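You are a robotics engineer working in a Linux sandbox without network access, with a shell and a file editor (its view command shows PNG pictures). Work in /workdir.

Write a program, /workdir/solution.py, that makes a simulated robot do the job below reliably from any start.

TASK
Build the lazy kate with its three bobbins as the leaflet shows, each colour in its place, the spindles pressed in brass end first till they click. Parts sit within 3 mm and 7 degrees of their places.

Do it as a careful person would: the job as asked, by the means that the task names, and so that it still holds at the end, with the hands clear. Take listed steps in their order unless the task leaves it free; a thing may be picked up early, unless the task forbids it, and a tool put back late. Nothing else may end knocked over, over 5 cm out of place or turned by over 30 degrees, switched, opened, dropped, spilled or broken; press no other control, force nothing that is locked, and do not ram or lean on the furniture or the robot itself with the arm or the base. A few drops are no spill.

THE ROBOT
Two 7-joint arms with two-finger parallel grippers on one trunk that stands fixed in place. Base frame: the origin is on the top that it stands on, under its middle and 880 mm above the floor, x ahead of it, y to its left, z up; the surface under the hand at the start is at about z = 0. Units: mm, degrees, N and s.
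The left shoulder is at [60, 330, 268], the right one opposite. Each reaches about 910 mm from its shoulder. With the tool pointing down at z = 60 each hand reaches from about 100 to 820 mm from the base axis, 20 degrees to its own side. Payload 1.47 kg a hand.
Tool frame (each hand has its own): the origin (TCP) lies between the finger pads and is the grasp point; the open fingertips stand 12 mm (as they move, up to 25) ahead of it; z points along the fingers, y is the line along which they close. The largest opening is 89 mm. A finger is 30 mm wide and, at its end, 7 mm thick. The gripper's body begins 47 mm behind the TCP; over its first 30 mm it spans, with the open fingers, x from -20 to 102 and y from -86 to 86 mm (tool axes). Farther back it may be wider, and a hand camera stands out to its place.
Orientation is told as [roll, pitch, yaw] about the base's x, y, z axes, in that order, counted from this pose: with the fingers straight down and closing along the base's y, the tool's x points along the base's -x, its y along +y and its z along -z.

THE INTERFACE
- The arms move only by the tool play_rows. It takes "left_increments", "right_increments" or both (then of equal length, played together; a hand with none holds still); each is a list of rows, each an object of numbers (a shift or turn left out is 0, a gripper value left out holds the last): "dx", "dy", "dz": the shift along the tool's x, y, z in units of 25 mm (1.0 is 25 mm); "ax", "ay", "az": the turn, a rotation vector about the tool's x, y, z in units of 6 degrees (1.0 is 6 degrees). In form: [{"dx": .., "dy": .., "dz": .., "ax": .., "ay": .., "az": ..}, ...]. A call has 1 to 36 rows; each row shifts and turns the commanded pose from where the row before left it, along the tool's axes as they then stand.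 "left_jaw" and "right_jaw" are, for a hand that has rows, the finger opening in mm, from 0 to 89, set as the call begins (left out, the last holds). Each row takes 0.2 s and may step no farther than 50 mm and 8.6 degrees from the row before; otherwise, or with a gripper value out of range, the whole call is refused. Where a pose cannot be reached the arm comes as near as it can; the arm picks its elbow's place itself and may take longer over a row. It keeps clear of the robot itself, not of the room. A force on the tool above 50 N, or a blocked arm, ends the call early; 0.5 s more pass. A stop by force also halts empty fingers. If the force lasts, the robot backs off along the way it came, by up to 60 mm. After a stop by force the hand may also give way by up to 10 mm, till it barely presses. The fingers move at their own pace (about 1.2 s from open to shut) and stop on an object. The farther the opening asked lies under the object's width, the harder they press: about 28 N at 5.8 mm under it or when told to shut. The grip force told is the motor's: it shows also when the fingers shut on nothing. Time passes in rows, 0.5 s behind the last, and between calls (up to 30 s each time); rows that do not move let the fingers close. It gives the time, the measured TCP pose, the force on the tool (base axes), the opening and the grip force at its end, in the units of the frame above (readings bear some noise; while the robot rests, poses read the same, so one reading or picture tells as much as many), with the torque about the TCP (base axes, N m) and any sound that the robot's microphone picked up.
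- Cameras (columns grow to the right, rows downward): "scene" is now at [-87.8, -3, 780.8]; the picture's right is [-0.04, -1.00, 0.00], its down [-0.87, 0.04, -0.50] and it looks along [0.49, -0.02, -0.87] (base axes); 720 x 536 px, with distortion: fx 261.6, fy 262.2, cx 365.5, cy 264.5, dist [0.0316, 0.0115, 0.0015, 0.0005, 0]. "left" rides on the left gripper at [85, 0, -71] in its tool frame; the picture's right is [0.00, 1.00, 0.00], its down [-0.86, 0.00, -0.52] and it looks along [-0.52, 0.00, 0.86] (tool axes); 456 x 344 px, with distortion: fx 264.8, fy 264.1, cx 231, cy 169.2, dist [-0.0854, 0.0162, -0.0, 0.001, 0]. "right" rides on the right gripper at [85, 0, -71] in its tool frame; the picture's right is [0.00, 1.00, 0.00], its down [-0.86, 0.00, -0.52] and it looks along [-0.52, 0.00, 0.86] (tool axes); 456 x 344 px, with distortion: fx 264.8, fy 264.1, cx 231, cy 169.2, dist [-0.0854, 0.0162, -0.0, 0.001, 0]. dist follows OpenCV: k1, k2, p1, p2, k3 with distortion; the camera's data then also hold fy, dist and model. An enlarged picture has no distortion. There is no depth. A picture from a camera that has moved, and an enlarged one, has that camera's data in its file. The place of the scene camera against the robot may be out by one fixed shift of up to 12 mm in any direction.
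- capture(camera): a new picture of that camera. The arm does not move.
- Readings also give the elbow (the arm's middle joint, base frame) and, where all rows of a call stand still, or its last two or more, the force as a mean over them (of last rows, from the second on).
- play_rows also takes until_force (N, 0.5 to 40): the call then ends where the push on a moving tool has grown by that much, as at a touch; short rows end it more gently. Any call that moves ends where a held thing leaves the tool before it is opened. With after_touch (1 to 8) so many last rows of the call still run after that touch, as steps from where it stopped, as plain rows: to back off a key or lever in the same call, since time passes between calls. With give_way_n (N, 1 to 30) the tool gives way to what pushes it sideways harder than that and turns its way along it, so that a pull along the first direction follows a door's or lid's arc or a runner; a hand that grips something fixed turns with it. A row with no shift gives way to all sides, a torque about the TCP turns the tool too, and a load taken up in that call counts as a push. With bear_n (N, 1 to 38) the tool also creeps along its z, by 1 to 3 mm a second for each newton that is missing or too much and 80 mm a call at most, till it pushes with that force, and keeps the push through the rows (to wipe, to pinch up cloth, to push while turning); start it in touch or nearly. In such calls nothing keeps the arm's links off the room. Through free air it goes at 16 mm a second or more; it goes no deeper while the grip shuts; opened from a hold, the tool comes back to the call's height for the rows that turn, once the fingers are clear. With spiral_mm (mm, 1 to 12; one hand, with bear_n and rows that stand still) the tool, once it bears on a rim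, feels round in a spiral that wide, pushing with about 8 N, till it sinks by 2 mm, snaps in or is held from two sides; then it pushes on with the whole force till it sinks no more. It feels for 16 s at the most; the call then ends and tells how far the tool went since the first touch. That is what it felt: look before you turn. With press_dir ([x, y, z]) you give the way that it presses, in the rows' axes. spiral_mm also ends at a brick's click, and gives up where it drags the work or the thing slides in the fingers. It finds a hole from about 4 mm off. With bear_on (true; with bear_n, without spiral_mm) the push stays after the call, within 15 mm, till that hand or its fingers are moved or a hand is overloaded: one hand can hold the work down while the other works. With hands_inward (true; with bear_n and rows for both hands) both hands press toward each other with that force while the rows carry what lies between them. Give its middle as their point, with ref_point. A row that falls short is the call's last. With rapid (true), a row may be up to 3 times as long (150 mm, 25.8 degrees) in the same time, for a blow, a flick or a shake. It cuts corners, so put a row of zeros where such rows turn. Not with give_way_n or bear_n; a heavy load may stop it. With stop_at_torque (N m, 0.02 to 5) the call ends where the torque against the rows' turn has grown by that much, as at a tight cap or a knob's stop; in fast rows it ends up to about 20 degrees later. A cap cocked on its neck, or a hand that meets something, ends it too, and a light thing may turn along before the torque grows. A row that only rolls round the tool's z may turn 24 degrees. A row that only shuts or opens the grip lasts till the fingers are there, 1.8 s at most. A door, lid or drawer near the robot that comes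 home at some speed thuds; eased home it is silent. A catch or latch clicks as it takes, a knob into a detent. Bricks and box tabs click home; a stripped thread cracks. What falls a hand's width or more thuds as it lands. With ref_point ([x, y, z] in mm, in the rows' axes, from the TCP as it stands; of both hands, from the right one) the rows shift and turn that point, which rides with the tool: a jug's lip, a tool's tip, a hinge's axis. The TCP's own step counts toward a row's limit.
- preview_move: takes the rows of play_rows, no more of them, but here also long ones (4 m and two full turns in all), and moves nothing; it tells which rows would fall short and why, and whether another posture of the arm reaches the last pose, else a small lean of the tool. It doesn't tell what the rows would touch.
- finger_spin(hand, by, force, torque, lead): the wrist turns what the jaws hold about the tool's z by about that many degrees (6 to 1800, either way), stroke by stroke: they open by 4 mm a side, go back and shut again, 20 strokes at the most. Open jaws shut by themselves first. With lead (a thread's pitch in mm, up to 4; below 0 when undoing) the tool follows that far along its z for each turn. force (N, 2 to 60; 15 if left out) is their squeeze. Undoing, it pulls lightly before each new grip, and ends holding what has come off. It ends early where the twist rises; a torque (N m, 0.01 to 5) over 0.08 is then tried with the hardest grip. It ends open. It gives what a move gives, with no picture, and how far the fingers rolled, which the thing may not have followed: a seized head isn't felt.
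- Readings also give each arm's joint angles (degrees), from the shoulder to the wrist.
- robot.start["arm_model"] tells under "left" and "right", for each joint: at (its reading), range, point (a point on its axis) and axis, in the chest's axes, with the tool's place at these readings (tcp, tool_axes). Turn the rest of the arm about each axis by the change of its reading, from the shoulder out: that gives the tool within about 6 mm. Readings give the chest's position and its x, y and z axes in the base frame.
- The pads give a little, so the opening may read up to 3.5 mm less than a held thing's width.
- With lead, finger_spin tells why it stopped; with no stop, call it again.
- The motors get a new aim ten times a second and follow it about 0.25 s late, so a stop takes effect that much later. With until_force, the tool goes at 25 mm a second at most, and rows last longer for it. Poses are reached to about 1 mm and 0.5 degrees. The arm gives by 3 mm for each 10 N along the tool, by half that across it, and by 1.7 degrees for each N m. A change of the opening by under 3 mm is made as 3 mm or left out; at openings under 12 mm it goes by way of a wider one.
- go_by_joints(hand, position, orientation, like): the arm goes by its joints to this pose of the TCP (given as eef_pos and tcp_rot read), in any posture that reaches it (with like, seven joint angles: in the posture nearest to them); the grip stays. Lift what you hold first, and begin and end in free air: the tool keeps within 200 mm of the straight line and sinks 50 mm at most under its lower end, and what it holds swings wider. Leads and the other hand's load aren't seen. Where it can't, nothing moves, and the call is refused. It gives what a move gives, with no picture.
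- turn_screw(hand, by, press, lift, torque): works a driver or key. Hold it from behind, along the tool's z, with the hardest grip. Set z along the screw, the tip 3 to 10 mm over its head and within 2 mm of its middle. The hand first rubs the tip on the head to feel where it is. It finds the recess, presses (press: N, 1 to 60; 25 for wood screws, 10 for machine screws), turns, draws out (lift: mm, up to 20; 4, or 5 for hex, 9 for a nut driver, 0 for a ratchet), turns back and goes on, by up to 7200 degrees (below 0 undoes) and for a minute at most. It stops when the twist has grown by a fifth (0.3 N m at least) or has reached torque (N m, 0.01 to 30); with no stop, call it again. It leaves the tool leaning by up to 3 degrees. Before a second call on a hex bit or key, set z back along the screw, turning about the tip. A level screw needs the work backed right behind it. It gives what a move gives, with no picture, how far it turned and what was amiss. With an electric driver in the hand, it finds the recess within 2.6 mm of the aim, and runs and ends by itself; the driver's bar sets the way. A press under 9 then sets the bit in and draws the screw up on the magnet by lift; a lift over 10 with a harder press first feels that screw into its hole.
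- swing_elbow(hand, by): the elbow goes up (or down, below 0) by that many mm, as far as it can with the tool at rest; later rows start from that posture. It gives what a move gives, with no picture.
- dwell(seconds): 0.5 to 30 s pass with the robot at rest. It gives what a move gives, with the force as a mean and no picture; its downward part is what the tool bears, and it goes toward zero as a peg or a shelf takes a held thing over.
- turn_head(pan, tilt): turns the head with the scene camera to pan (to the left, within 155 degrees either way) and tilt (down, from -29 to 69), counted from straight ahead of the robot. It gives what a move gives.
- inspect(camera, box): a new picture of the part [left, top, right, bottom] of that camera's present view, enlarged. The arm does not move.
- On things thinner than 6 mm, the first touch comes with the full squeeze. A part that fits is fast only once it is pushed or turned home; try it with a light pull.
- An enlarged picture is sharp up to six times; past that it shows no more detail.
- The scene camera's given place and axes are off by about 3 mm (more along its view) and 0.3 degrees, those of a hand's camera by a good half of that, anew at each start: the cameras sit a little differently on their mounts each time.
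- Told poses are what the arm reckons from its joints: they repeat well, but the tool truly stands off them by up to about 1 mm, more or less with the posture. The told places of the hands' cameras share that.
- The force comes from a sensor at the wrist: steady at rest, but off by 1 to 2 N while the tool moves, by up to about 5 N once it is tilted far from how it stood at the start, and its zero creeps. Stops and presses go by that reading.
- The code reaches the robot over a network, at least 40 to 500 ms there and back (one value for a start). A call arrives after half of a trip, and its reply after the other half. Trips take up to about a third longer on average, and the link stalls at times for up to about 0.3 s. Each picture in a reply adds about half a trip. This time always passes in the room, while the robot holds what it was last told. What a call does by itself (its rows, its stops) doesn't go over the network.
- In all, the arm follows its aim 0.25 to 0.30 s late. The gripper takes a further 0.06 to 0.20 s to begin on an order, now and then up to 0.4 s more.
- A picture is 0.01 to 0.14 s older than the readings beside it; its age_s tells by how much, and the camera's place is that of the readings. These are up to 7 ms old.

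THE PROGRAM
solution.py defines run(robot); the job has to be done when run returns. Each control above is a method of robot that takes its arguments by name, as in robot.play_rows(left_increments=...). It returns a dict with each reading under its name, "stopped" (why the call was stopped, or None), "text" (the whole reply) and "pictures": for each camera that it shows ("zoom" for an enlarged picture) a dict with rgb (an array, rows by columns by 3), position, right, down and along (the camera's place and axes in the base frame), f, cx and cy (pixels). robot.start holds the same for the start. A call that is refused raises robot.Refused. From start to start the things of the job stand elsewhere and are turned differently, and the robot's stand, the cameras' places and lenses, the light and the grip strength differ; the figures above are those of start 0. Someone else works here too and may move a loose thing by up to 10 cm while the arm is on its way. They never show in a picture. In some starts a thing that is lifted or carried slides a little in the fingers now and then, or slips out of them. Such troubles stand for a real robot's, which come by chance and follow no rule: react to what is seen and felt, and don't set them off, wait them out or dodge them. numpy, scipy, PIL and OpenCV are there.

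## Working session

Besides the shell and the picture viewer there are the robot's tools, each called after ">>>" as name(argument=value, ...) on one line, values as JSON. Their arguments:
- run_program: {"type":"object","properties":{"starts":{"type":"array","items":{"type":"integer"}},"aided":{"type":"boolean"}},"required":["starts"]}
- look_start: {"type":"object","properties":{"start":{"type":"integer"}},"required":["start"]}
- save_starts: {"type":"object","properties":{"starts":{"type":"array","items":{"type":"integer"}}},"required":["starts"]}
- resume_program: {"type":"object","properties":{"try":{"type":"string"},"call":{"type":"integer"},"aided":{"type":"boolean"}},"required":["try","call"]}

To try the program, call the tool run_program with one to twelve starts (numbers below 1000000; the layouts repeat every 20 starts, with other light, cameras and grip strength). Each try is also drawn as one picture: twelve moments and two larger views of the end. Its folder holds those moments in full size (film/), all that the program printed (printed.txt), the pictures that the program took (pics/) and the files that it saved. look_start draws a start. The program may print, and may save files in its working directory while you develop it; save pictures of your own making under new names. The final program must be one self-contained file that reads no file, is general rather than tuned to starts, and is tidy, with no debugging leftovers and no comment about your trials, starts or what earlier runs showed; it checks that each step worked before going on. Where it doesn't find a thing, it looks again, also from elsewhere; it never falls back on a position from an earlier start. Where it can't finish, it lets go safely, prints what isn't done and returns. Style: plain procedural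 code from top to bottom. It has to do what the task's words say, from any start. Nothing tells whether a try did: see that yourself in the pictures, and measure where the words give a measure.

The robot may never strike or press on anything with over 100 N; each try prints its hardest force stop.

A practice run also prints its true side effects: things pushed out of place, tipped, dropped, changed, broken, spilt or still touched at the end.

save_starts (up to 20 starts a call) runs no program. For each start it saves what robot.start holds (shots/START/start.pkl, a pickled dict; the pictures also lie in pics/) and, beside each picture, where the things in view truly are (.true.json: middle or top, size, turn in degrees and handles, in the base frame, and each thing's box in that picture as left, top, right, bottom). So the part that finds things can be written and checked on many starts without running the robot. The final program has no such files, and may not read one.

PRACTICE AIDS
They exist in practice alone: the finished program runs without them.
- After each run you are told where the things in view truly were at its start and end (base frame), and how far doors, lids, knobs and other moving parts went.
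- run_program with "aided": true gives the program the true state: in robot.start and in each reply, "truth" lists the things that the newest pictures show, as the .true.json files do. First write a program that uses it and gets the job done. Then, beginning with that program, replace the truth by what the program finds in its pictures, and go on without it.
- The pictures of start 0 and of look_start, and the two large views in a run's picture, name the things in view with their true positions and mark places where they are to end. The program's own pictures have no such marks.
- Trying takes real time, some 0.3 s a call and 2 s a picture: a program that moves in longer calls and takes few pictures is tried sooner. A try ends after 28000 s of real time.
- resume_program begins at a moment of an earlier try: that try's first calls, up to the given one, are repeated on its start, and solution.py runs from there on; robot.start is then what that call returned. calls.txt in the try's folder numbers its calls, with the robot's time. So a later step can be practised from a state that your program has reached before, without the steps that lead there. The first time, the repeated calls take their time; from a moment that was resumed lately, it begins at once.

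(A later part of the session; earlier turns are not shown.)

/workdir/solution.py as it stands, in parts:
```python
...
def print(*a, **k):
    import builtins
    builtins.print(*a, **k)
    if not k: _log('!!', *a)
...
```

```bash
cd /workdir; ls; ls dev; cat mk.sh; wc -l dev/p[1-5].py; ls runs | tail -15
```

```text
bak
dev
dump.py
dump.txt
m1.png
m2.png
mk.sh
mont.py
pics
runs
shots
solution.py
start0
col.py
cross.pkl
drop.py
drop3.py
drop4.py
drop5.py
e1.py
e10.py
e11.py
e2.py
e3.py
e4.py
e5.py
e6.py
e7.py
e8.py
e9.py
ed.py
geo.py
hook.py
kinj.py
kn.py
kn2.py
kn3.py
lg.sh
lib0.py
mkres.py
p1.py
p2.py
p3.py
p4.py
p5.py
res.py
rl.py
sl.sh
slog.py
t1.py
t2.py
t3.py
t4.py
t5.py
t6.py
t7.py
t8.py
tl.py
u1.py
u10.py
u11.py
u12.py
u13.py
u14.py
u15.py
u16.py
u17.py
u18.py
u19.py
u2.py
u20.py
u21.py
u22.py
u23.py
u24.py
u25.py
u26.py
u27.py
u28.py
u29.py
u3.py
u4.py
u5.py
u6.py
u7.py
u8.py
u9.py
x1.py
#!/bin/bash
cat "$@" > /workdir/solution.py
  170 dev/p1.py
  218 dev/p2.py
  331 dev/p3.py
  263 dev/p4.py
  799 dev/p5.py
 1781 total
030_start378
031_start346
032_start368
033_start381
033_start382
033_start384
033_start385
033_start386
033_start387
033_start388
033_start389
033_start392
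033_start395
033_start396
033_start398
```

```bash
cd /workdir; for s in 385 386 389; do echo "=== $s"; cat runs/033_start$s/printed.txt | tail -12; grep -n -i -E "inject|drop" runs/033_start$s/log.txt | head -12; done
```

```text
=== 385
no hand finds room at the post and reaches it
no hand finds room at the post and reaches it
no hand finds room at the post and reaches it
no hand finds room at the post and reaches it
no hand finds room at the post and reaches it
no hand finds room at the post and reaches it
no hand finds room at the post and reaches it
no hand finds room at the post and reaches it
no hand finds room at the post and reaches it
no hand finds room at the post and reaches it
no hand finds room at the post and reaches it
Not built in: post
1:drops at {3, 13, 16, 18, 19}
141:DROP pad [365.6 -16.6 219. ]
361:DROP disc [ 288.  -312.9  215.8]
433:DROP knob [255.8  11.  218.3]
578:DROP knob [285.6 207.1 229. ]
620:DROP post [ 318.6 -187.3  278.3]
=== 386
the post isn't in its place
the post isn't where it was
the post isn't where it was
the post isn't where it was
the post isn't where it was
the post isn't where it was
the post isn't where it was
the post isn't where it was
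the post isn't where it was
no post is to be found
the post isn't where it was
Not built in: post
1:drops at {7, 10, 16, 18, 19}
204:DROP pulley [395.3 478.7 193.2]
281:DROP core [274.9 231.3 268.5]
425:DROP knob [347.   -5.5 220.4]
508:DROP knob [328.7 158.3 181.2]
551:DROP post [254.6  -2.2 278.5]
=== 389
the post isn't where it was
the post isn't where it was
the post isn't where it was
the post isn't where it was
the post isn't where it was
no post is to be found
the post isn't where it was
the fingers didn't get the post
no post is to be found
the post isn't where it was
the fingers didn't get the post
Not built in: post
1:drops at {0, 13, 17, 18, 19}
32:DROP spindle [426.4 -80.5 214. ]
344:DROP disc [ 277.1 -245.2  138.7]
439:DROP knob [ 357.4 -137.8  179.1]
474:DROP knob [ 287.2 -161.5  142. ]
538:DROP post [ 436.6 -239.8  278.4]
```

```bash
cd /workdir; sed -n 480,799p dev/p5.py
```

```text
        raise Mishap(f"the {taker} hand didn't get the {kind} from the other")
    return taker


def put_down(hand):
    """Sets what a hand holds on the freest spot on its side of the board."""
    held, side = STATE["held"][hand], SIDES[hand]
    slant = slant_of(held["grip"][1])
    lean = min(slant - 90, 60) if held["kind"] == "knob" and slant > 135 else (slant + 45) % 90 - 45
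    spots = apply(STATE["fixtures"]["board"]["pose"], grid(span(-70, 90, 12), side * span(130, 340, 12), [0]))
    poses = [(spot, tool_rotation(0, 0, yaw * side) @ turn(EYE[1], lean)) for yaw in (20, 90) for spot in spots]
    heights = np.maximum(known_heights(), STATE["clutter"])
    needs = lifts(hand_points(hand), poses, *[spread_out(heights, by) for by in (4, 16, 32, 50)])
    costs = np.array([30, 3, 1, 0.3]) @ np.array(needs) + [2 * hand_cost(hand, pose) for pose in poses]
    best = [raised(poses[i], needs[0][i]) for i in np.argsort(costs)[:100:5]]
    pose = next((one for one in best if in_reach(hand, *route(hand, raised(one, HOVER)), one)), best[0])
    travel(hand, raised(pose, HOVER))
    feel_to(hand, raised(pose, -8), 4)
    add_loose(dict(kind=held["kind"], colour=held["colour"], pose=compose(tool_pose(hand), held["grip"]), laid_aside=True))
    let_go(hand)
    lift(hand, pose[0][2] + HOVER + SHAPES[held["kind"]]["half"])


# ---------------------------------------------------------------- putting a part on

# The leaflet's steps in their order, with the height of each part's middle over the base's.
STEPS = dict(spindle=75, pad=17, pulley=29, core=72, disc=112.5, bar=130, knob=148.5, post=55.5)
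PLAY = dict(spindle=0.6, post=0.7, bar=0.8, knob=1.1, pad=1.3, pulley=1.5, core=1.5, disc=1.5)  # in lining a part up


def list_jobs(order):
    """The parts in the leaflet's order, each with its place on the base."""
    return [dict(kind=kind, colour=colour if kind in ("pulley", "core", "disc") else None, place=place + UP * height)
            for kind, height in STEPS.items()
            for place, colour in zip(dict(bar=HOLES[1:2], post=[MORTISE]).get(kind, HOLES), order)]


def entry_height(job):
    """How far above its place a part is as it meets its hole or its spindle's tip."""
    top = 13 if job["kind"] in INTO_BASE else STEPS["spindle"] + SHAPES["spindle"]["half"]
    return top - STEPS[job["kind"]] + SHAPES[job["kind"]]["half"]


def mouths(kind):
    """Where a part meets its hole or its spindles first."""
    return HOLES * (0, 1, 0) - UP * SHAPES[kind]["half"] if kind == "bar" else [-UP * SHAPES[kind]["half"]]


def on_its_spindles(job):
    """A job with its pose: its place, moved to where the parts put on so far have found the spindles to stand."""
    pose = compose(STATE["fixtures"]["base"]["pose"], (job["place"], EYE))
    places, offsets = apply(pose, mouths(job["kind"])), []
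    found = np.vstack([places] + [thing.get("found", places) for thing in STATE["built"]])
    for place in places:
        near = (found - place) * (1, 1, 0)
        offsets.append(near[np.linalg.norm(near, axis=1) < 10].mean(0))
    yaw = np.degrees((offsets[-1][0] - offsets[0][0]) / (HOLES[0, 1] - HOLES[-1, 1]))
    return dict(job, pose=(pose[0] + np.mean(offsets, 0), turn(UP, yaw) @ pose[1]))


def placing_plans(hand, job):
    """The hand's poses that would put the held part in its place, and how far above that it has to let go."""
    held, kind = STATE["held"][hand], job["kind"]
    spins = around(180) if "box" in SHAPES[kind] else twist_in_hand(hand, job) + np.array(around(10))
    poses = [compose((job["pose"][0], job["pose"][1] @ turn(UP, spin)), invert(held["grip"])) for spin in spins]
    around_it = [thing for thing in all_things() if np.linalg.norm((thing["pose"][0] - job["pose"][0])[:2]) > 5]
    maps = spread_out(known_heights(), 2), spread_out(np.maximum(height_map(around_it), STATE["clutter"]), 9)
    hard, near = lifts(gripper_points(held["width"] + 12, held["width"]), poses, *maps)
    rises = np.maximum(hard + 1.5, 0)
    plans = [dict(hand=hand, pose=raised(pose, rise), rise=rise,
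                  cost=0.5 * rise + 0.5 * np.clip(crowding - rise, 0, 25) + hand_cost(hand, pose))
             for pose, rise, crowding in zip(poses, rises, near) if rise < entry_height(job) - 9]
    return sorted(plans, key=lambda plan: plan["cost"])


def twist_in_hand(hand, job):
    """The turn about its axis at which the held part would be put on if the hand kept its yaw."""
    rotation = job["pose"][1].T @ STATE["aim"][hand][1] @ STATE["held"][hand]["grip"][1]
    return np.degrees(np.arctan2(rotation[1, 0] - rotation[0, 1], rotation[0, 0] + rotation[1, 1]))


def sight_hole(hand, job, touching):
    """Corrects the grip from a close picture of the held part's end; gives how far off its hole seems from there."""
    held, tool, base = STATE["held"][hand], tool_pose(hand), STATE["fixtures"]["base"]["pose"]
    kind, pose = held["kind"], compose(tool, held["grip"])
    foot = -UP * SHAPES[kind]["half"]
    hole, end = apply(job["pose"], foot + UP * entry_height(job)), apply(pose, foot)
    view = look(hand, [hole, end], 16)
    if touching:
        pose = raised(pose, hole[2] - end[2])
    pose, score = fit([view], kind, pose, [1.5, 1.5, 0, 0, 0, 0], stiffness=0.004)
    if score > 0.1:
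        held["grip"] = compose(invert(tool), pose)
    seen, score = fit([view], "base", base, [1, 1, 0, 0, 0, 0], stiffness=0.01)
    return (seen[0] - base[0]) * (score > 0.05)


def seat_for(hand, job, offset):
    """The pose near the hand's present one that would put the held part home, and how far above it the hand ends."""
    for plan in placing_plans(hand, job):
        if is_like(plan, dict(hand=hand, pose=STATE["aim"][hand])):
            return (plan["pose"][0] + offset - UP * plan["rise"], plan["pose"][1]), plan["rise"]
    raise Mishap(f"the {job['kind']} has turned in the fingers")


def nudges(hand, job):
    """The shifts with which a part is tried in turn. They lean toward the shoulder, as a pushing arm strays from it."""
    kind, inward = job["kind"], unit((SHOULDERS[hand] - job["pose"][0]) * (1, 1, 0))
    shifts = [(0, 0)] * (3 if kind in INTO_BASE else 1) + [(2, 0), (0, 2), (0, -2), (-2, 0), *grid((2.4, -2.4), (2.4, -2.4))]
    return PLAY[kind] * np.add(shifts, (0.5 * (kind != "spindle"), 0)) @ [inward, np.cross(UP, inward)]


def thread(hand, job):
    """Lowers the held part onto its spindle or into its hole, trying anew where it doesn't go in."""
    kind, entry, held = job["kind"], entry_height(job), STATE["held"][hand]
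    above, slant = entry + (18 if kind in INTO_BASE else 12), slant_of(held["grip"][1])
    hover = above + 25 * (kind in INTO_BASE)
    plan = first_in_reach(placing_plans(hand, job), hover, [])
    if not plan:
        raise Mishap(f"the {hand} hand doesn't reach the {kind}'s place")
    move(hand, *route(hand, raised(plan["pose"], hover - plan["rise"])), step=40)
    offset, touching = np.zeros(3), False
    for attempt, nudge in enumerate(nudges(hand, job)):
        if not touching:
            check_grip(hand)
        if abs(slant_of(held["grip"][1]) - slant) > (8 if kind == "core" else 16) and kind not in INTO_BASE:
            raise Mishap(f"the {kind} has swung in the fingers")
        if kind in INTO_BASE and not touching:
            move(hand, raised(seat_for(hand, job, 0)[0], above))
            offset = sight_hole(hand, job, False)
        seat, rise = seat_for(hand, job, offset + nudge)
        line_up(hand, raised(seat, entry + 5), apply(held["grip"], mouths(kind)), PLAY[kind])
        if kind == "spindle":
            feel_to(hand, raised(STATE["aim"][hand], -entry - 6.5), 4)
        else:
            ease_down(hand, entry + 5 - rise + (2.5 if rise < 2 else 0), 10 if kind == "knob" else 14)
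        pose = compose(tool_pose(hand), held["grip"]) if kind == "spindle" else check_grip(hand)
        off = apply(pose, mouths(kind)).mean(0) - apply(job["pose"], mouths(kind)).mean(0)
        deep = off[2] < entry - 7
        if deep and np.linalg.norm(off[:2]) < 6 and angle(pose[1][:, 2], UP) < (3 if kind == "bar" else 14):
            if kind != "spindle":
                job["found"] = apply(pose, -np.array(mouths(kind)))
            if kind != "spindle" or press_in(hand, seat):
                return
        touching = kind in INTO_BASE and abs(off[2] - entry) < 4.5 and attempt % 4 < 3
        if touching:
            sight_hole(hand, job, True)
        move(hand, raised(STATE["aim"][hand], (entry + 8 if touching else above) - min(off[2], entry)), step=25)
    raise Mishap(f"the {kind} doesn't go in")


def press_in(hand, line):
    """Presses the held spindle down in short steps, keeping the hand on this line; tells whether it is fast."""
    STATE["heard"], rest = "", reading(hand, "contact_force")[2]
    for _ in range(16):
        (position, rotation), aim = tool_pose(hand), STATE["aim"][hand]
        twist = Rotation.from_matrix(line[1] @ rotation.T).as_rotvec(degrees=True)
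        step = 0.8 * (line[0] - position) * (1, 1, 0) - 2.5 * UP
        if not follow(hand, [(aim[0] + step, turn(twist, 0.6) @ aim[1])]):
            break
        if "snap" in STATE["heard"] or "click" in STATE["heard"] or reading(hand, "contact_force")[2] - rest > 30:
            break
    follow(hand, [tool_pose(hand)])
    if "snap" in STATE["heard"] or "click" in STATE["heard"]:
        return True
    return feel_to(hand, raised(STATE["aim"][hand], 12), 3.5) > 4


def seen_height(hand, job):
    """How far above its place the hand's camera sees a job's part, or None if it doesn't see it upright there."""
    kind, skin = job["kind"], SHAPES[job["kind"]]["skin"]
    rises = span(0, entry_height(job), 1.5)
    view = look(hand, np.vstack([apply(raised(job["pose"], rise), skin) for rise in rises[[0, -1]]]), 8)
    thing, least = dict(job, upright=kind == "spindle"), dict(spindle=0.2, knob=0.46).get(kind, 0.3)
    scores = [quality(view, dict(thing, pose=raised(job["pose"], rise))) - 0.0005 * rise for rise in rises]
    fits = [fit([view], kind, raised(job["pose"], rise), [0.7, 0.7, 2, 0, 0, 0], stiffness=0.02)[0]
            for rise in (0, rises[np.argmax(scores)])]
    scores = [quality(view, dict(thing, pose=pose)) + bonus for pose, bonus in zip(fits, (0.04, 0))]
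    return (fits[np.argmax(scores)][0] - job["pose"][0])[2] if max(scores) > least else None


def straighten(hand, job):
    """Nudges a knob that may be perched askew on its spindle's tip upright, across the way in which it was held."""
    yaw = lean_and_yaw(hand, STATE["aim"][hand][1])[1]
    pose = job["pose"][0] + UP * 24, tool_rotation(0, 0, yaw + 90 * np.sign(135 * SIDES[hand] - yaw))
    move(hand, *route(hand, raised(pose, 35)), opening=52)
    if feel_to(hand, pose, 4) < 4:
        set_fingers(hand, 25.5)
        set_fingers(hand, 52)
    lift(hand, pose[0][2] + 45)


def push_down(hand, job):
    """Pushes a part that hangs on its spindle down with the fingertips; tells whether it is felt to be home."""
    rotation = tool_rotation(0, 0, lean_and_yaw(hand, STATE["aim"][hand][1])[1])
    top = job["pose"][0] + UP * (SHAPES[job["kind"]]["half"] + fingertips(13))
    goal = raised((top, rotation), max(lifts(gripper_points(13, 13), [(top, rotation)], known_heights())[0][0] + 2, 0))
    above = raised((top, rotation), entry_height(job) + 15)
    move(hand, *route(hand, above), opening=0 if job["kind"] == "knob" else 13)
    feel_to(hand, raised(goal, -4 if goal[0][2] < top[2] + 3 else 0), 8)
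    home = STATE["reading"]["stopped"] and abs(tool_pose(hand)[0][2] - top[2]) < 2.5
    lift(hand, above[0][2])
    return home


def put_on(hand, job):
    """Puts the held part in its place and makes sure that it is there."""
    kind, slipped = job["kind"], False
    try:
        thread(hand, job)
        let_go(hand)
    except Mishap as mishap:
        if STATE["held"][hand] or np.linalg.norm((tool_pose(hand)[0] - job["pose"][0])[:2]) > 60:
            raise
        print(mishap)
        slipped = True
        set_fingers(hand, 70)
    rotation = STATE["aim"][hand][1]
    upright = tool_rotation(0, 0, lean_and_yaw(hand, rotation)[1]) if rotation[2, 2] > -0.8 else rotation
    lift(hand, max(228, STATE["aim"][hand][0][2] + 30))
    if slipped or upright is not rotation:
        move(hand, *route(hand, (job["pose"][0] * (1, 1, 0) + UP * 235, upright)))
    height = seen_height(hand, job)
    if kind in INTO_BASE and height is not None and (height > 5 or slipped and kind == "spindle"):
        add_loose(dict(job, pose=raised(job["pose"], height)))
        raise Mishap(f"the {kind} stands loose in its hole")
    for _ in range(2):
        if kind not in INTO_BASE and (height is None or height > (8 if kind in ("pad", "pulley") else 3.5)):
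            if kind == "knob":
                straighten(hand, job)
            height = 0 if push_down(hand, job) else seen_height(hand, job)
    if height is None:
        raise Mishap(f"the {kind} isn't in its place")
    if height > 8:
        print(f"The {kind} seems to sit {height:.0f} mm too high.")
    STATE["built"].append(job)


# ---------------------------------------------------------------- the whole job

def free_hands():
    """Lays down whatever is held and takes both hands aside."""
    for hand in 2 * sorted(SIDES, key=lambda one: STATE["held"][one] is not None):
        try:
            if STATE["held"][hand]:
                put_down(hand)
            park(hand)
        except Mishap as mishap:
            print(mishap)


def is_on_base(thing):
    floor = STATE["floor"][cells_of(apply(thing["pose"], SHAPES[thing["kind"]]["skin"]))]
    return not thing.get("upright") and (floor > STATE["floor"].max() - 2).mean() > 0.1


def gap_between(*things):
    one, other = (apply(thing["pose"], SHAPES[thing["kind"]]["skin"][::5]) for thing in things)
    return np.linalg.norm(one[:, None] - other, axis=2).min()


def choose_part(job):
    """What to pick up next: whatever lies on the base, else the handiest part for the job, else what is in its way."""
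    place = apply(STATE["fixtures"]["base"]["pose"], job["place"])
    parts = sorted(parts_for(job), key=lambda thing: (len(thing.get("failed", [])) // 2, thing.get("upright", False),
                                                      np.linalg.norm(thing["pose"][0] - place)))
    if not parts:
        raise Mishap(f"no {job['kind']} is to be found")
    strays = [thing for thing in STATE["loose"] if is_on_base(thing) and len(thing.get("failed", [])) < 3]
    neighbours = [thing for thing in STATE["loose"]
                  if not thing.get("upright") and not thing.get("laid_aside") and gap_between(thing, parts[0]) < 45]
    neighbours.sort(key=lambda thing: gap_between(thing, parts[0]))
    return next((part for part in strays + parts + neighbours if grip_plans(part)), parts[0])


def build_in(job):
    """Does one job, looking round and beginning anew after each mishap; tells whether it is done."""
    for attempt in range(12):
        try:
            if attempt:
                free_hands()
                survey()
            if not parts_for(job):
                search_with_hands(job)
            part = choose_part(job)
            hand = take(part)
            if (part["kind"], part["colour"]) != (job["kind"], job["colour"]):
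                raise Mishap(f"a {part['kind']} was in the way and is laid aside")
            if needs_other_hand(job["kind"], slant_of(STATE["held"][hand]["grip"][1])):
                hand = hand_over(hand)
            put_on(hand, on_its_spindles(job))
            return True
        except Mishap as mishap:
            print(mishap)
    return False


def run(robot):
    cameras = (*SIDES, "scene")
    STATE.update(robot=robot, reading=robot.start, heard="", cameras={}, grey={}, fixtures={}, built=[], loose=[],
                 mistaken=[], clutter=np.zeros(CELLS, np.float32), bias={camera: np.zeros(3) for camera in cameras},
                 mount_error={camera: (np.zeros(3), EYE) for camera in cameras},
                 held=dict.fromkeys(SIDES), parked=dict.fromkeys(SIDES, False))
    STATE["aim"] = {hand: tool_pose(hand) for hand in SIDES}
    left_to_do = ["all"]
    try:
        jobs = list_jobs(learn_room())
        STATE["parts"] = [(job["kind"], job["colour"]) for job in jobs]
        left_to_do = [f"{colour or ''} {kind}".strip() for kind, colour in STATE["parts"]]
        survey()
        if not missing_parts():
            STATE["foreign"] |= spread_out(STATE["clutter"] * (STATE["floor"] == 0), 8) > 0
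        for job in jobs:
            if not build_in(job):
                break
            left_to_do.pop(0)
    except (Mishap, robot.Refused) as mishap:
        print(mishap)
    free_hands()
    print("Not built in: " + ", ".join(left_to_do) if left_to_do else "The lazy kate is built.")
```

```bash
cd /workdir; for s in 385 386 389; do echo "=== $s"; n=$(grep -n "DROP post" runs/033_start$s/log.txt | cut -d: -f1); sed -n "$n,$((n+22))p" runs/033_start$s/log.txt | cut -c1-220; ls runs/033_start$s | grep -v rec | head; done
```

```text
=== 385
DROP post [ 318.6 -187.3  278.3]
   #601 t=1017.0 r n=4 p=[ 273.6 -129.   277.6] r=[-0.2, -20.6, 0.0] F=[-0.1, -1.7, 0.2] w=12.2 
!! the post slipped out of the fingers
   #602 t=1018.0 r n=2 p=[ 274.  -128.6  295.3] r=[-0.1, -20.6, 0.0] F=[-0.3, -1.4, 0.1] w=12.2 
   #603 t=1019.7 go_by_joints 
survey[107] #603 (6.2s): base [244.7 -34.8  25. ] missing [('post', None)] odd 
   #608 t=1031.6 l n=21 p=[380.7  -1.3 270.7] r=[0.0, -0.2, 170.1] F=[-0.7, 0.1, 0.2] w=88.9 
search_with_hands[108] #606 (3.8s): None
first_in_reach[108] #609 (0.0s): None
   #610 preview left hand would fall short: row 4, 5, 6, 7 (row 4: the arm would meet the other arm; short by 7.0 mm and 4.0 degrees; no clear posture reaches the last pose from here)
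   #611 t=1037.3 l n=2 p=[380.6  -0.7 295.4] r=[0.1, -0.1, 169.9] F=[-0.7, -0.1, 0.3] w=88.9 
   #612 t=1042.0 go_by_joints 
   #613 preview right hand would fall short: row 13 (row 13: joint 4 at its end (1 is at the shoulder); short by 131.0 mm and 0.0 degrees; no clear posture reaches the last pose from here)
first_in_reach[108] #609 (0.1s): None
!! no hand finds room at the post and reaches it
survey[108] #613 (7.2s): base [244.7 -34.8  25. ] missing [('post', None)] odd 
   #618 t=1055.2 l n=21 p=[379.3  -0.7 269.1] r=[-0.3, -0.1, 169.7] F=[-0.7, -0.3, 0.3] w=88.9 
search_with_hands[109] #616 (3.6s): None
first_in_reach[109] #619 (0.0s): None
   #620 preview left hand would fall short: row 4, 5, 6, 7 (row 4: the arm would meet the other arm; short by 8.0 mm and 4.0 degrees; no clear posture reaches the last pose from here)
   #621 t=1060.5 l n=2 p=[379.2  -0.4 294.7] r=[-0.1, 0.1, 169.9] F=[-0.3, -0.3, 0.4] w=88.9 
   #622 t=1065.2 go_by_joints 
   #623 preview right hand would fall short: row 13 (row 13: joint 4 at its end (1 is at the shoulder); short by 131.0 mm and 0.0 degrees; no clear posture reaches the last pose from here)
calls.txt
film
film.png
log.txt
pics
printed.txt
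solution.py
=== 386
DROP post [254.6  -2.2 278.5]
   #536 t=895.8 r n=4 p=[225.8  38.4 277.9] r=[-0.2, -20.5, 0.1] F=[-0.2, -0.2, -0.2] w=12.0 
!! the post slipped out of the fingers
   #537 t=897.4 r n=1 p=[225.8  38.5 277.9] r=[-0.2, -20.5, 0.2] F=[-0.3, -0.2, -0.1] w=69.6 
   #538 t=898.6 r n=3 p=[225.5  37.7 308. ] r=[-0.2, -20.5, 0.2] F=[-0.2, -0.1, -0.3] w=69.6 
   #539 t=899.9 r n=3 p=[201.7  65.6 234.9] r=[-0.2, -20.5, 0.1] F=[-0.6, -0.4, -0.2] w=69.6 
seen_height[92] #539 (0.2s): None post  [201.9  65.9  80.5] tilt 0.0 q=0.00
!! the post isn't in its place
   #541 t=901.8 r n=5 p=[201.3  66.  294.8] r=[-0.1, -20.5, 0.1] F=[-0.4, -0.1, -0.2] w=69.6 
   #542 t=903.9 go_by_joints 
survey[93] #542 (9.5s): base [245.1  66.   25. ] missing [('post', None)] odd 
   #547 t=918.5 l n=21 p=[380.7   0.2 270.1] r=[-0.1, -0.3, 170.3] F=[-0.2, -0.1, 0.7] w=88.8 
   #549 t=925.7 l n=2 p=[380.5   0.2 295.8] r=[-0.1, -0.2, 170.1] F=[0.0, 0.2, 0.3] w=88.8 
   #550 t=930.2 go_by_joints 
   #552 t=935.2 r n=21 p=[379.7   0.2 270.4] r=[0.2, -0.1, -169.9] F=[-0.3, -0.1, -0.2] w=88.5 
   #554 t=940.0 r n=2 p=[379.6   0.5 295.3] r=[0.1, -0.1, -169.7] F=[-0.3, -0.3, -0.2] w=88.5 
   #555 t=944.6 go_by_joints 
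   #557 t=947.6 l n=11 p=[330.5 129.5 269.5] r=[0.0, -0.3, 90.3] F=[-0.1, 0.3, 0.3] w=88.8 
   #559 t=955.0 l n=2 p=[330.5 129.9 294.8] r=[-0.2, -0.1, 90.2] F=[0.1, -0.3, 0.4] w=88.8 
   #560 t=957.9 go_by_joints 
   #562 t=960.9 r n=11 p=[ 330.9 -129.7  270.4] r=[-0.1, 0.1, -90.1] F=[-0.1, -0.1, -0.4] w=88.5 
search_with_hands[94] #545 (18.0s): None
first_in_reach[94] #563 (0.0s): right [ 88.1 -54.8  26. ] lean,yaw [-0. -0.  0.] -247 cost 11.8 open 36 rise None
calls.txt
film
film.png
log.txt
pics
printed.txt
solution.py
=== 389
DROP post [ 436.6 -239.8  278.4]
   #526 t=908.7 r n=4 p=[ 414.6 -211.4  278.3] r=[-0.1, -20.3, 0.1] F=[-0.1, -0.6, -0.7] w=12.0 
!! the post slipped out of the fingers
   #527 t=909.9 r n=2 p=[ 415.3 -211.   295.9] r=[0.0, -20.4, 0.1] F=[-0.3, -0.7, -0.3] w=12.0 
   #528 t=911.6 go_by_joints 
survey[98] #528 (7.6s): base [245.6  66.   25. ] missing [('post', None)] odd 
   #533 t=925.2 l n=21 p=[379.8  -0.2 270.6] r=[0.0, -0.2, 170.1] F=[-0.1, -0.5, 0.5] w=88.4 
search_with_hands[99] #531 (3.5s): None
   #535 t=930.1 l n=2 p=[379.7  -0.3 295.2] r=[0.1, 0.0, 169.9] F=[-0.3, -0.4, 0.2] w=88.4 
   #536 t=934.9 go_by_joints 
first_in_reach[99] #534 (0.1s): right [ 428.4 -156.   107.3] lean,yaw [  0.7 -10.    0. ] 4 cost -9.0 open 38 rise None
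   #538 t=937.9 r n=10 p=[ 427.8 -156.3  188.1] r=[0.0, -9.3, 3.5] F=[-0.2, -0.8, -0.1] w=38.0 
look_closely[99] #538 (0.4s): raised
!! the post isn't where it was
   #541 t=941.2 r n=8 p=[ 428.4 -156.4  294.5] r=[0.1, -9.5, 3.5] F=[-0.8, -0.9, -0.8] w=38.0 
   #542 t=942.8 go_by_joints 
survey[100] #542 (5.8s): base [245.6  66.   25. ] missing [] odd post  [ 187.7 -291.    26.1] tilt 82.7 q=0.36
first_in_reach[101] #545 (0.1s): right [ 189.3 -249.6   41.6] lean,yaw [-20.    0.9   0. ] -93 cost 23.8 open 37 rise None
   #547 t=953.6 r n=15 p=[ 188.6 -250.5  124.1] r=[-0.3, -20.5, -92.4] F=[-0.6, -0.9, -0.4] w=38.0 
   #550 t=957.1 r n=3 p=[ 139.2 -248.7  124.2] r=[-0.2, -20.4, -92.4] F=[-0.9, -0.4, 0.0] w=38.0 
look_closely[101] #547 (2.7s): raised
!! the post isn't where it was
   #552 t=961.9 r n=13 p=[ 139.6 -247.6  295.2] r=[-0.4, -20.4, -92.4] F=[-1.0, -0.1, -0.7] w=38.0 
calls.txt
film
film.png
log.txt
pics
printed.txt
solution.py
```

View /workdir/runs/033_start389/film.png

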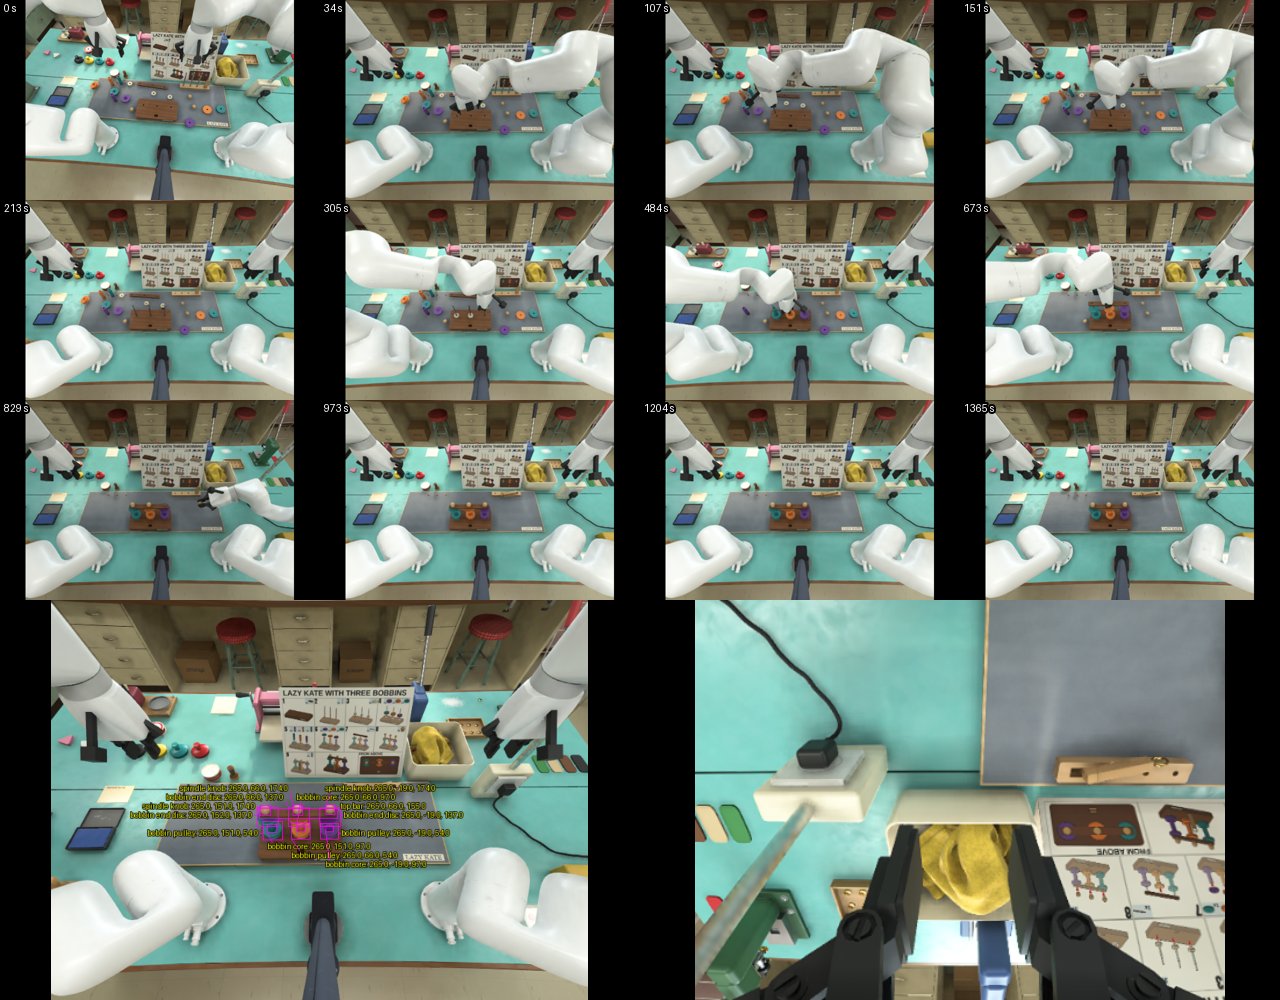

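View /workdir/runs/033_start385/film.png

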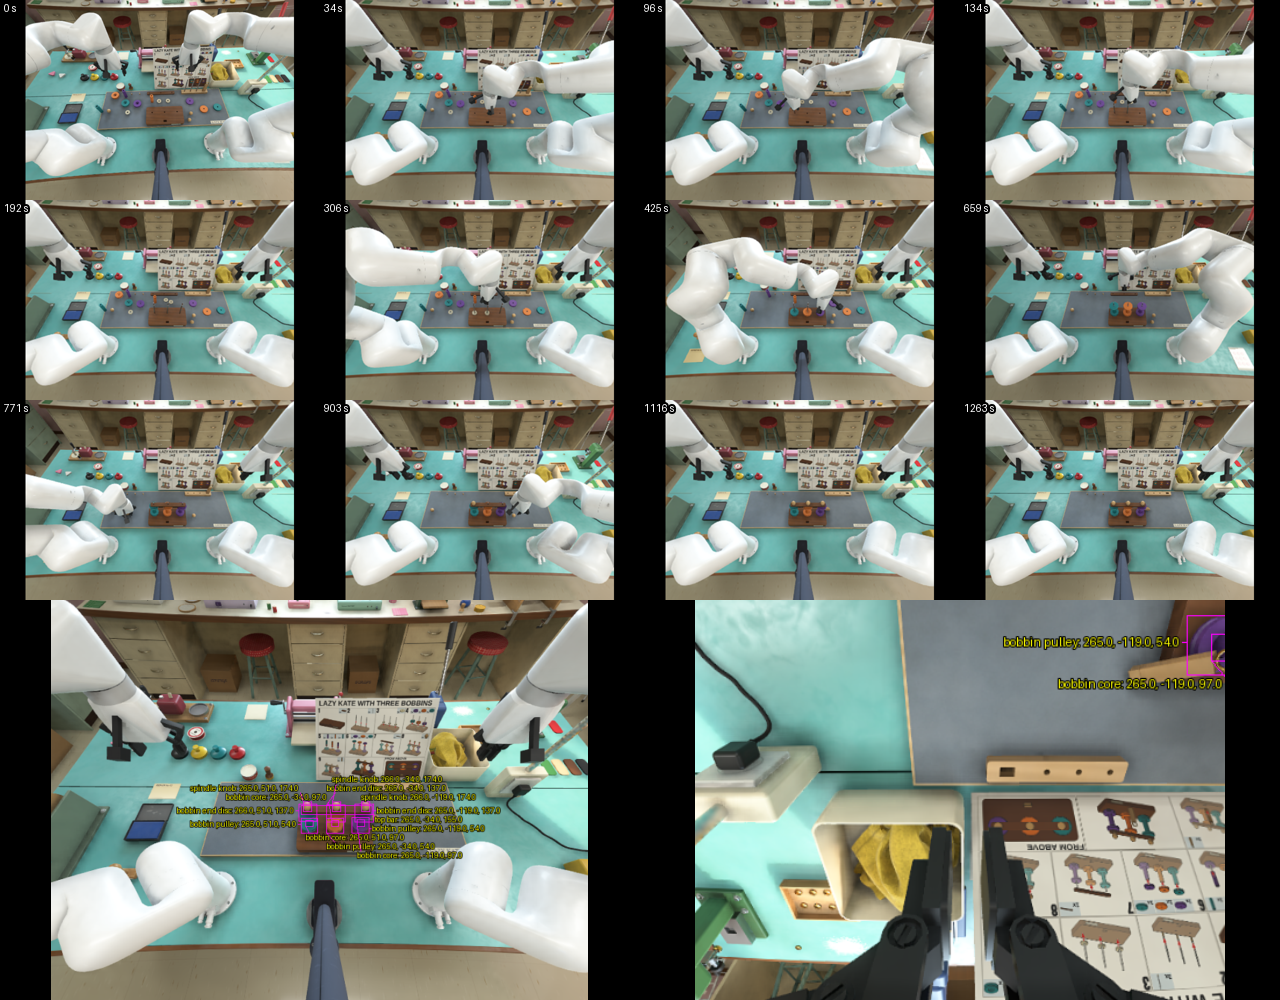

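```bash
cd /workdir; ./mk.sh dev/p[1-5].py; python3 -c "import solution; print('ok')"; rm -f log.txt; grep -n -E "truth|pickle|open\(|DROP|hook" solution.py; wc -l solution.py; mkdir -p bak/final1; cp solution.py dev/p[1-5].py bak/final1/
```

```text
ok
1781 solution.py
```

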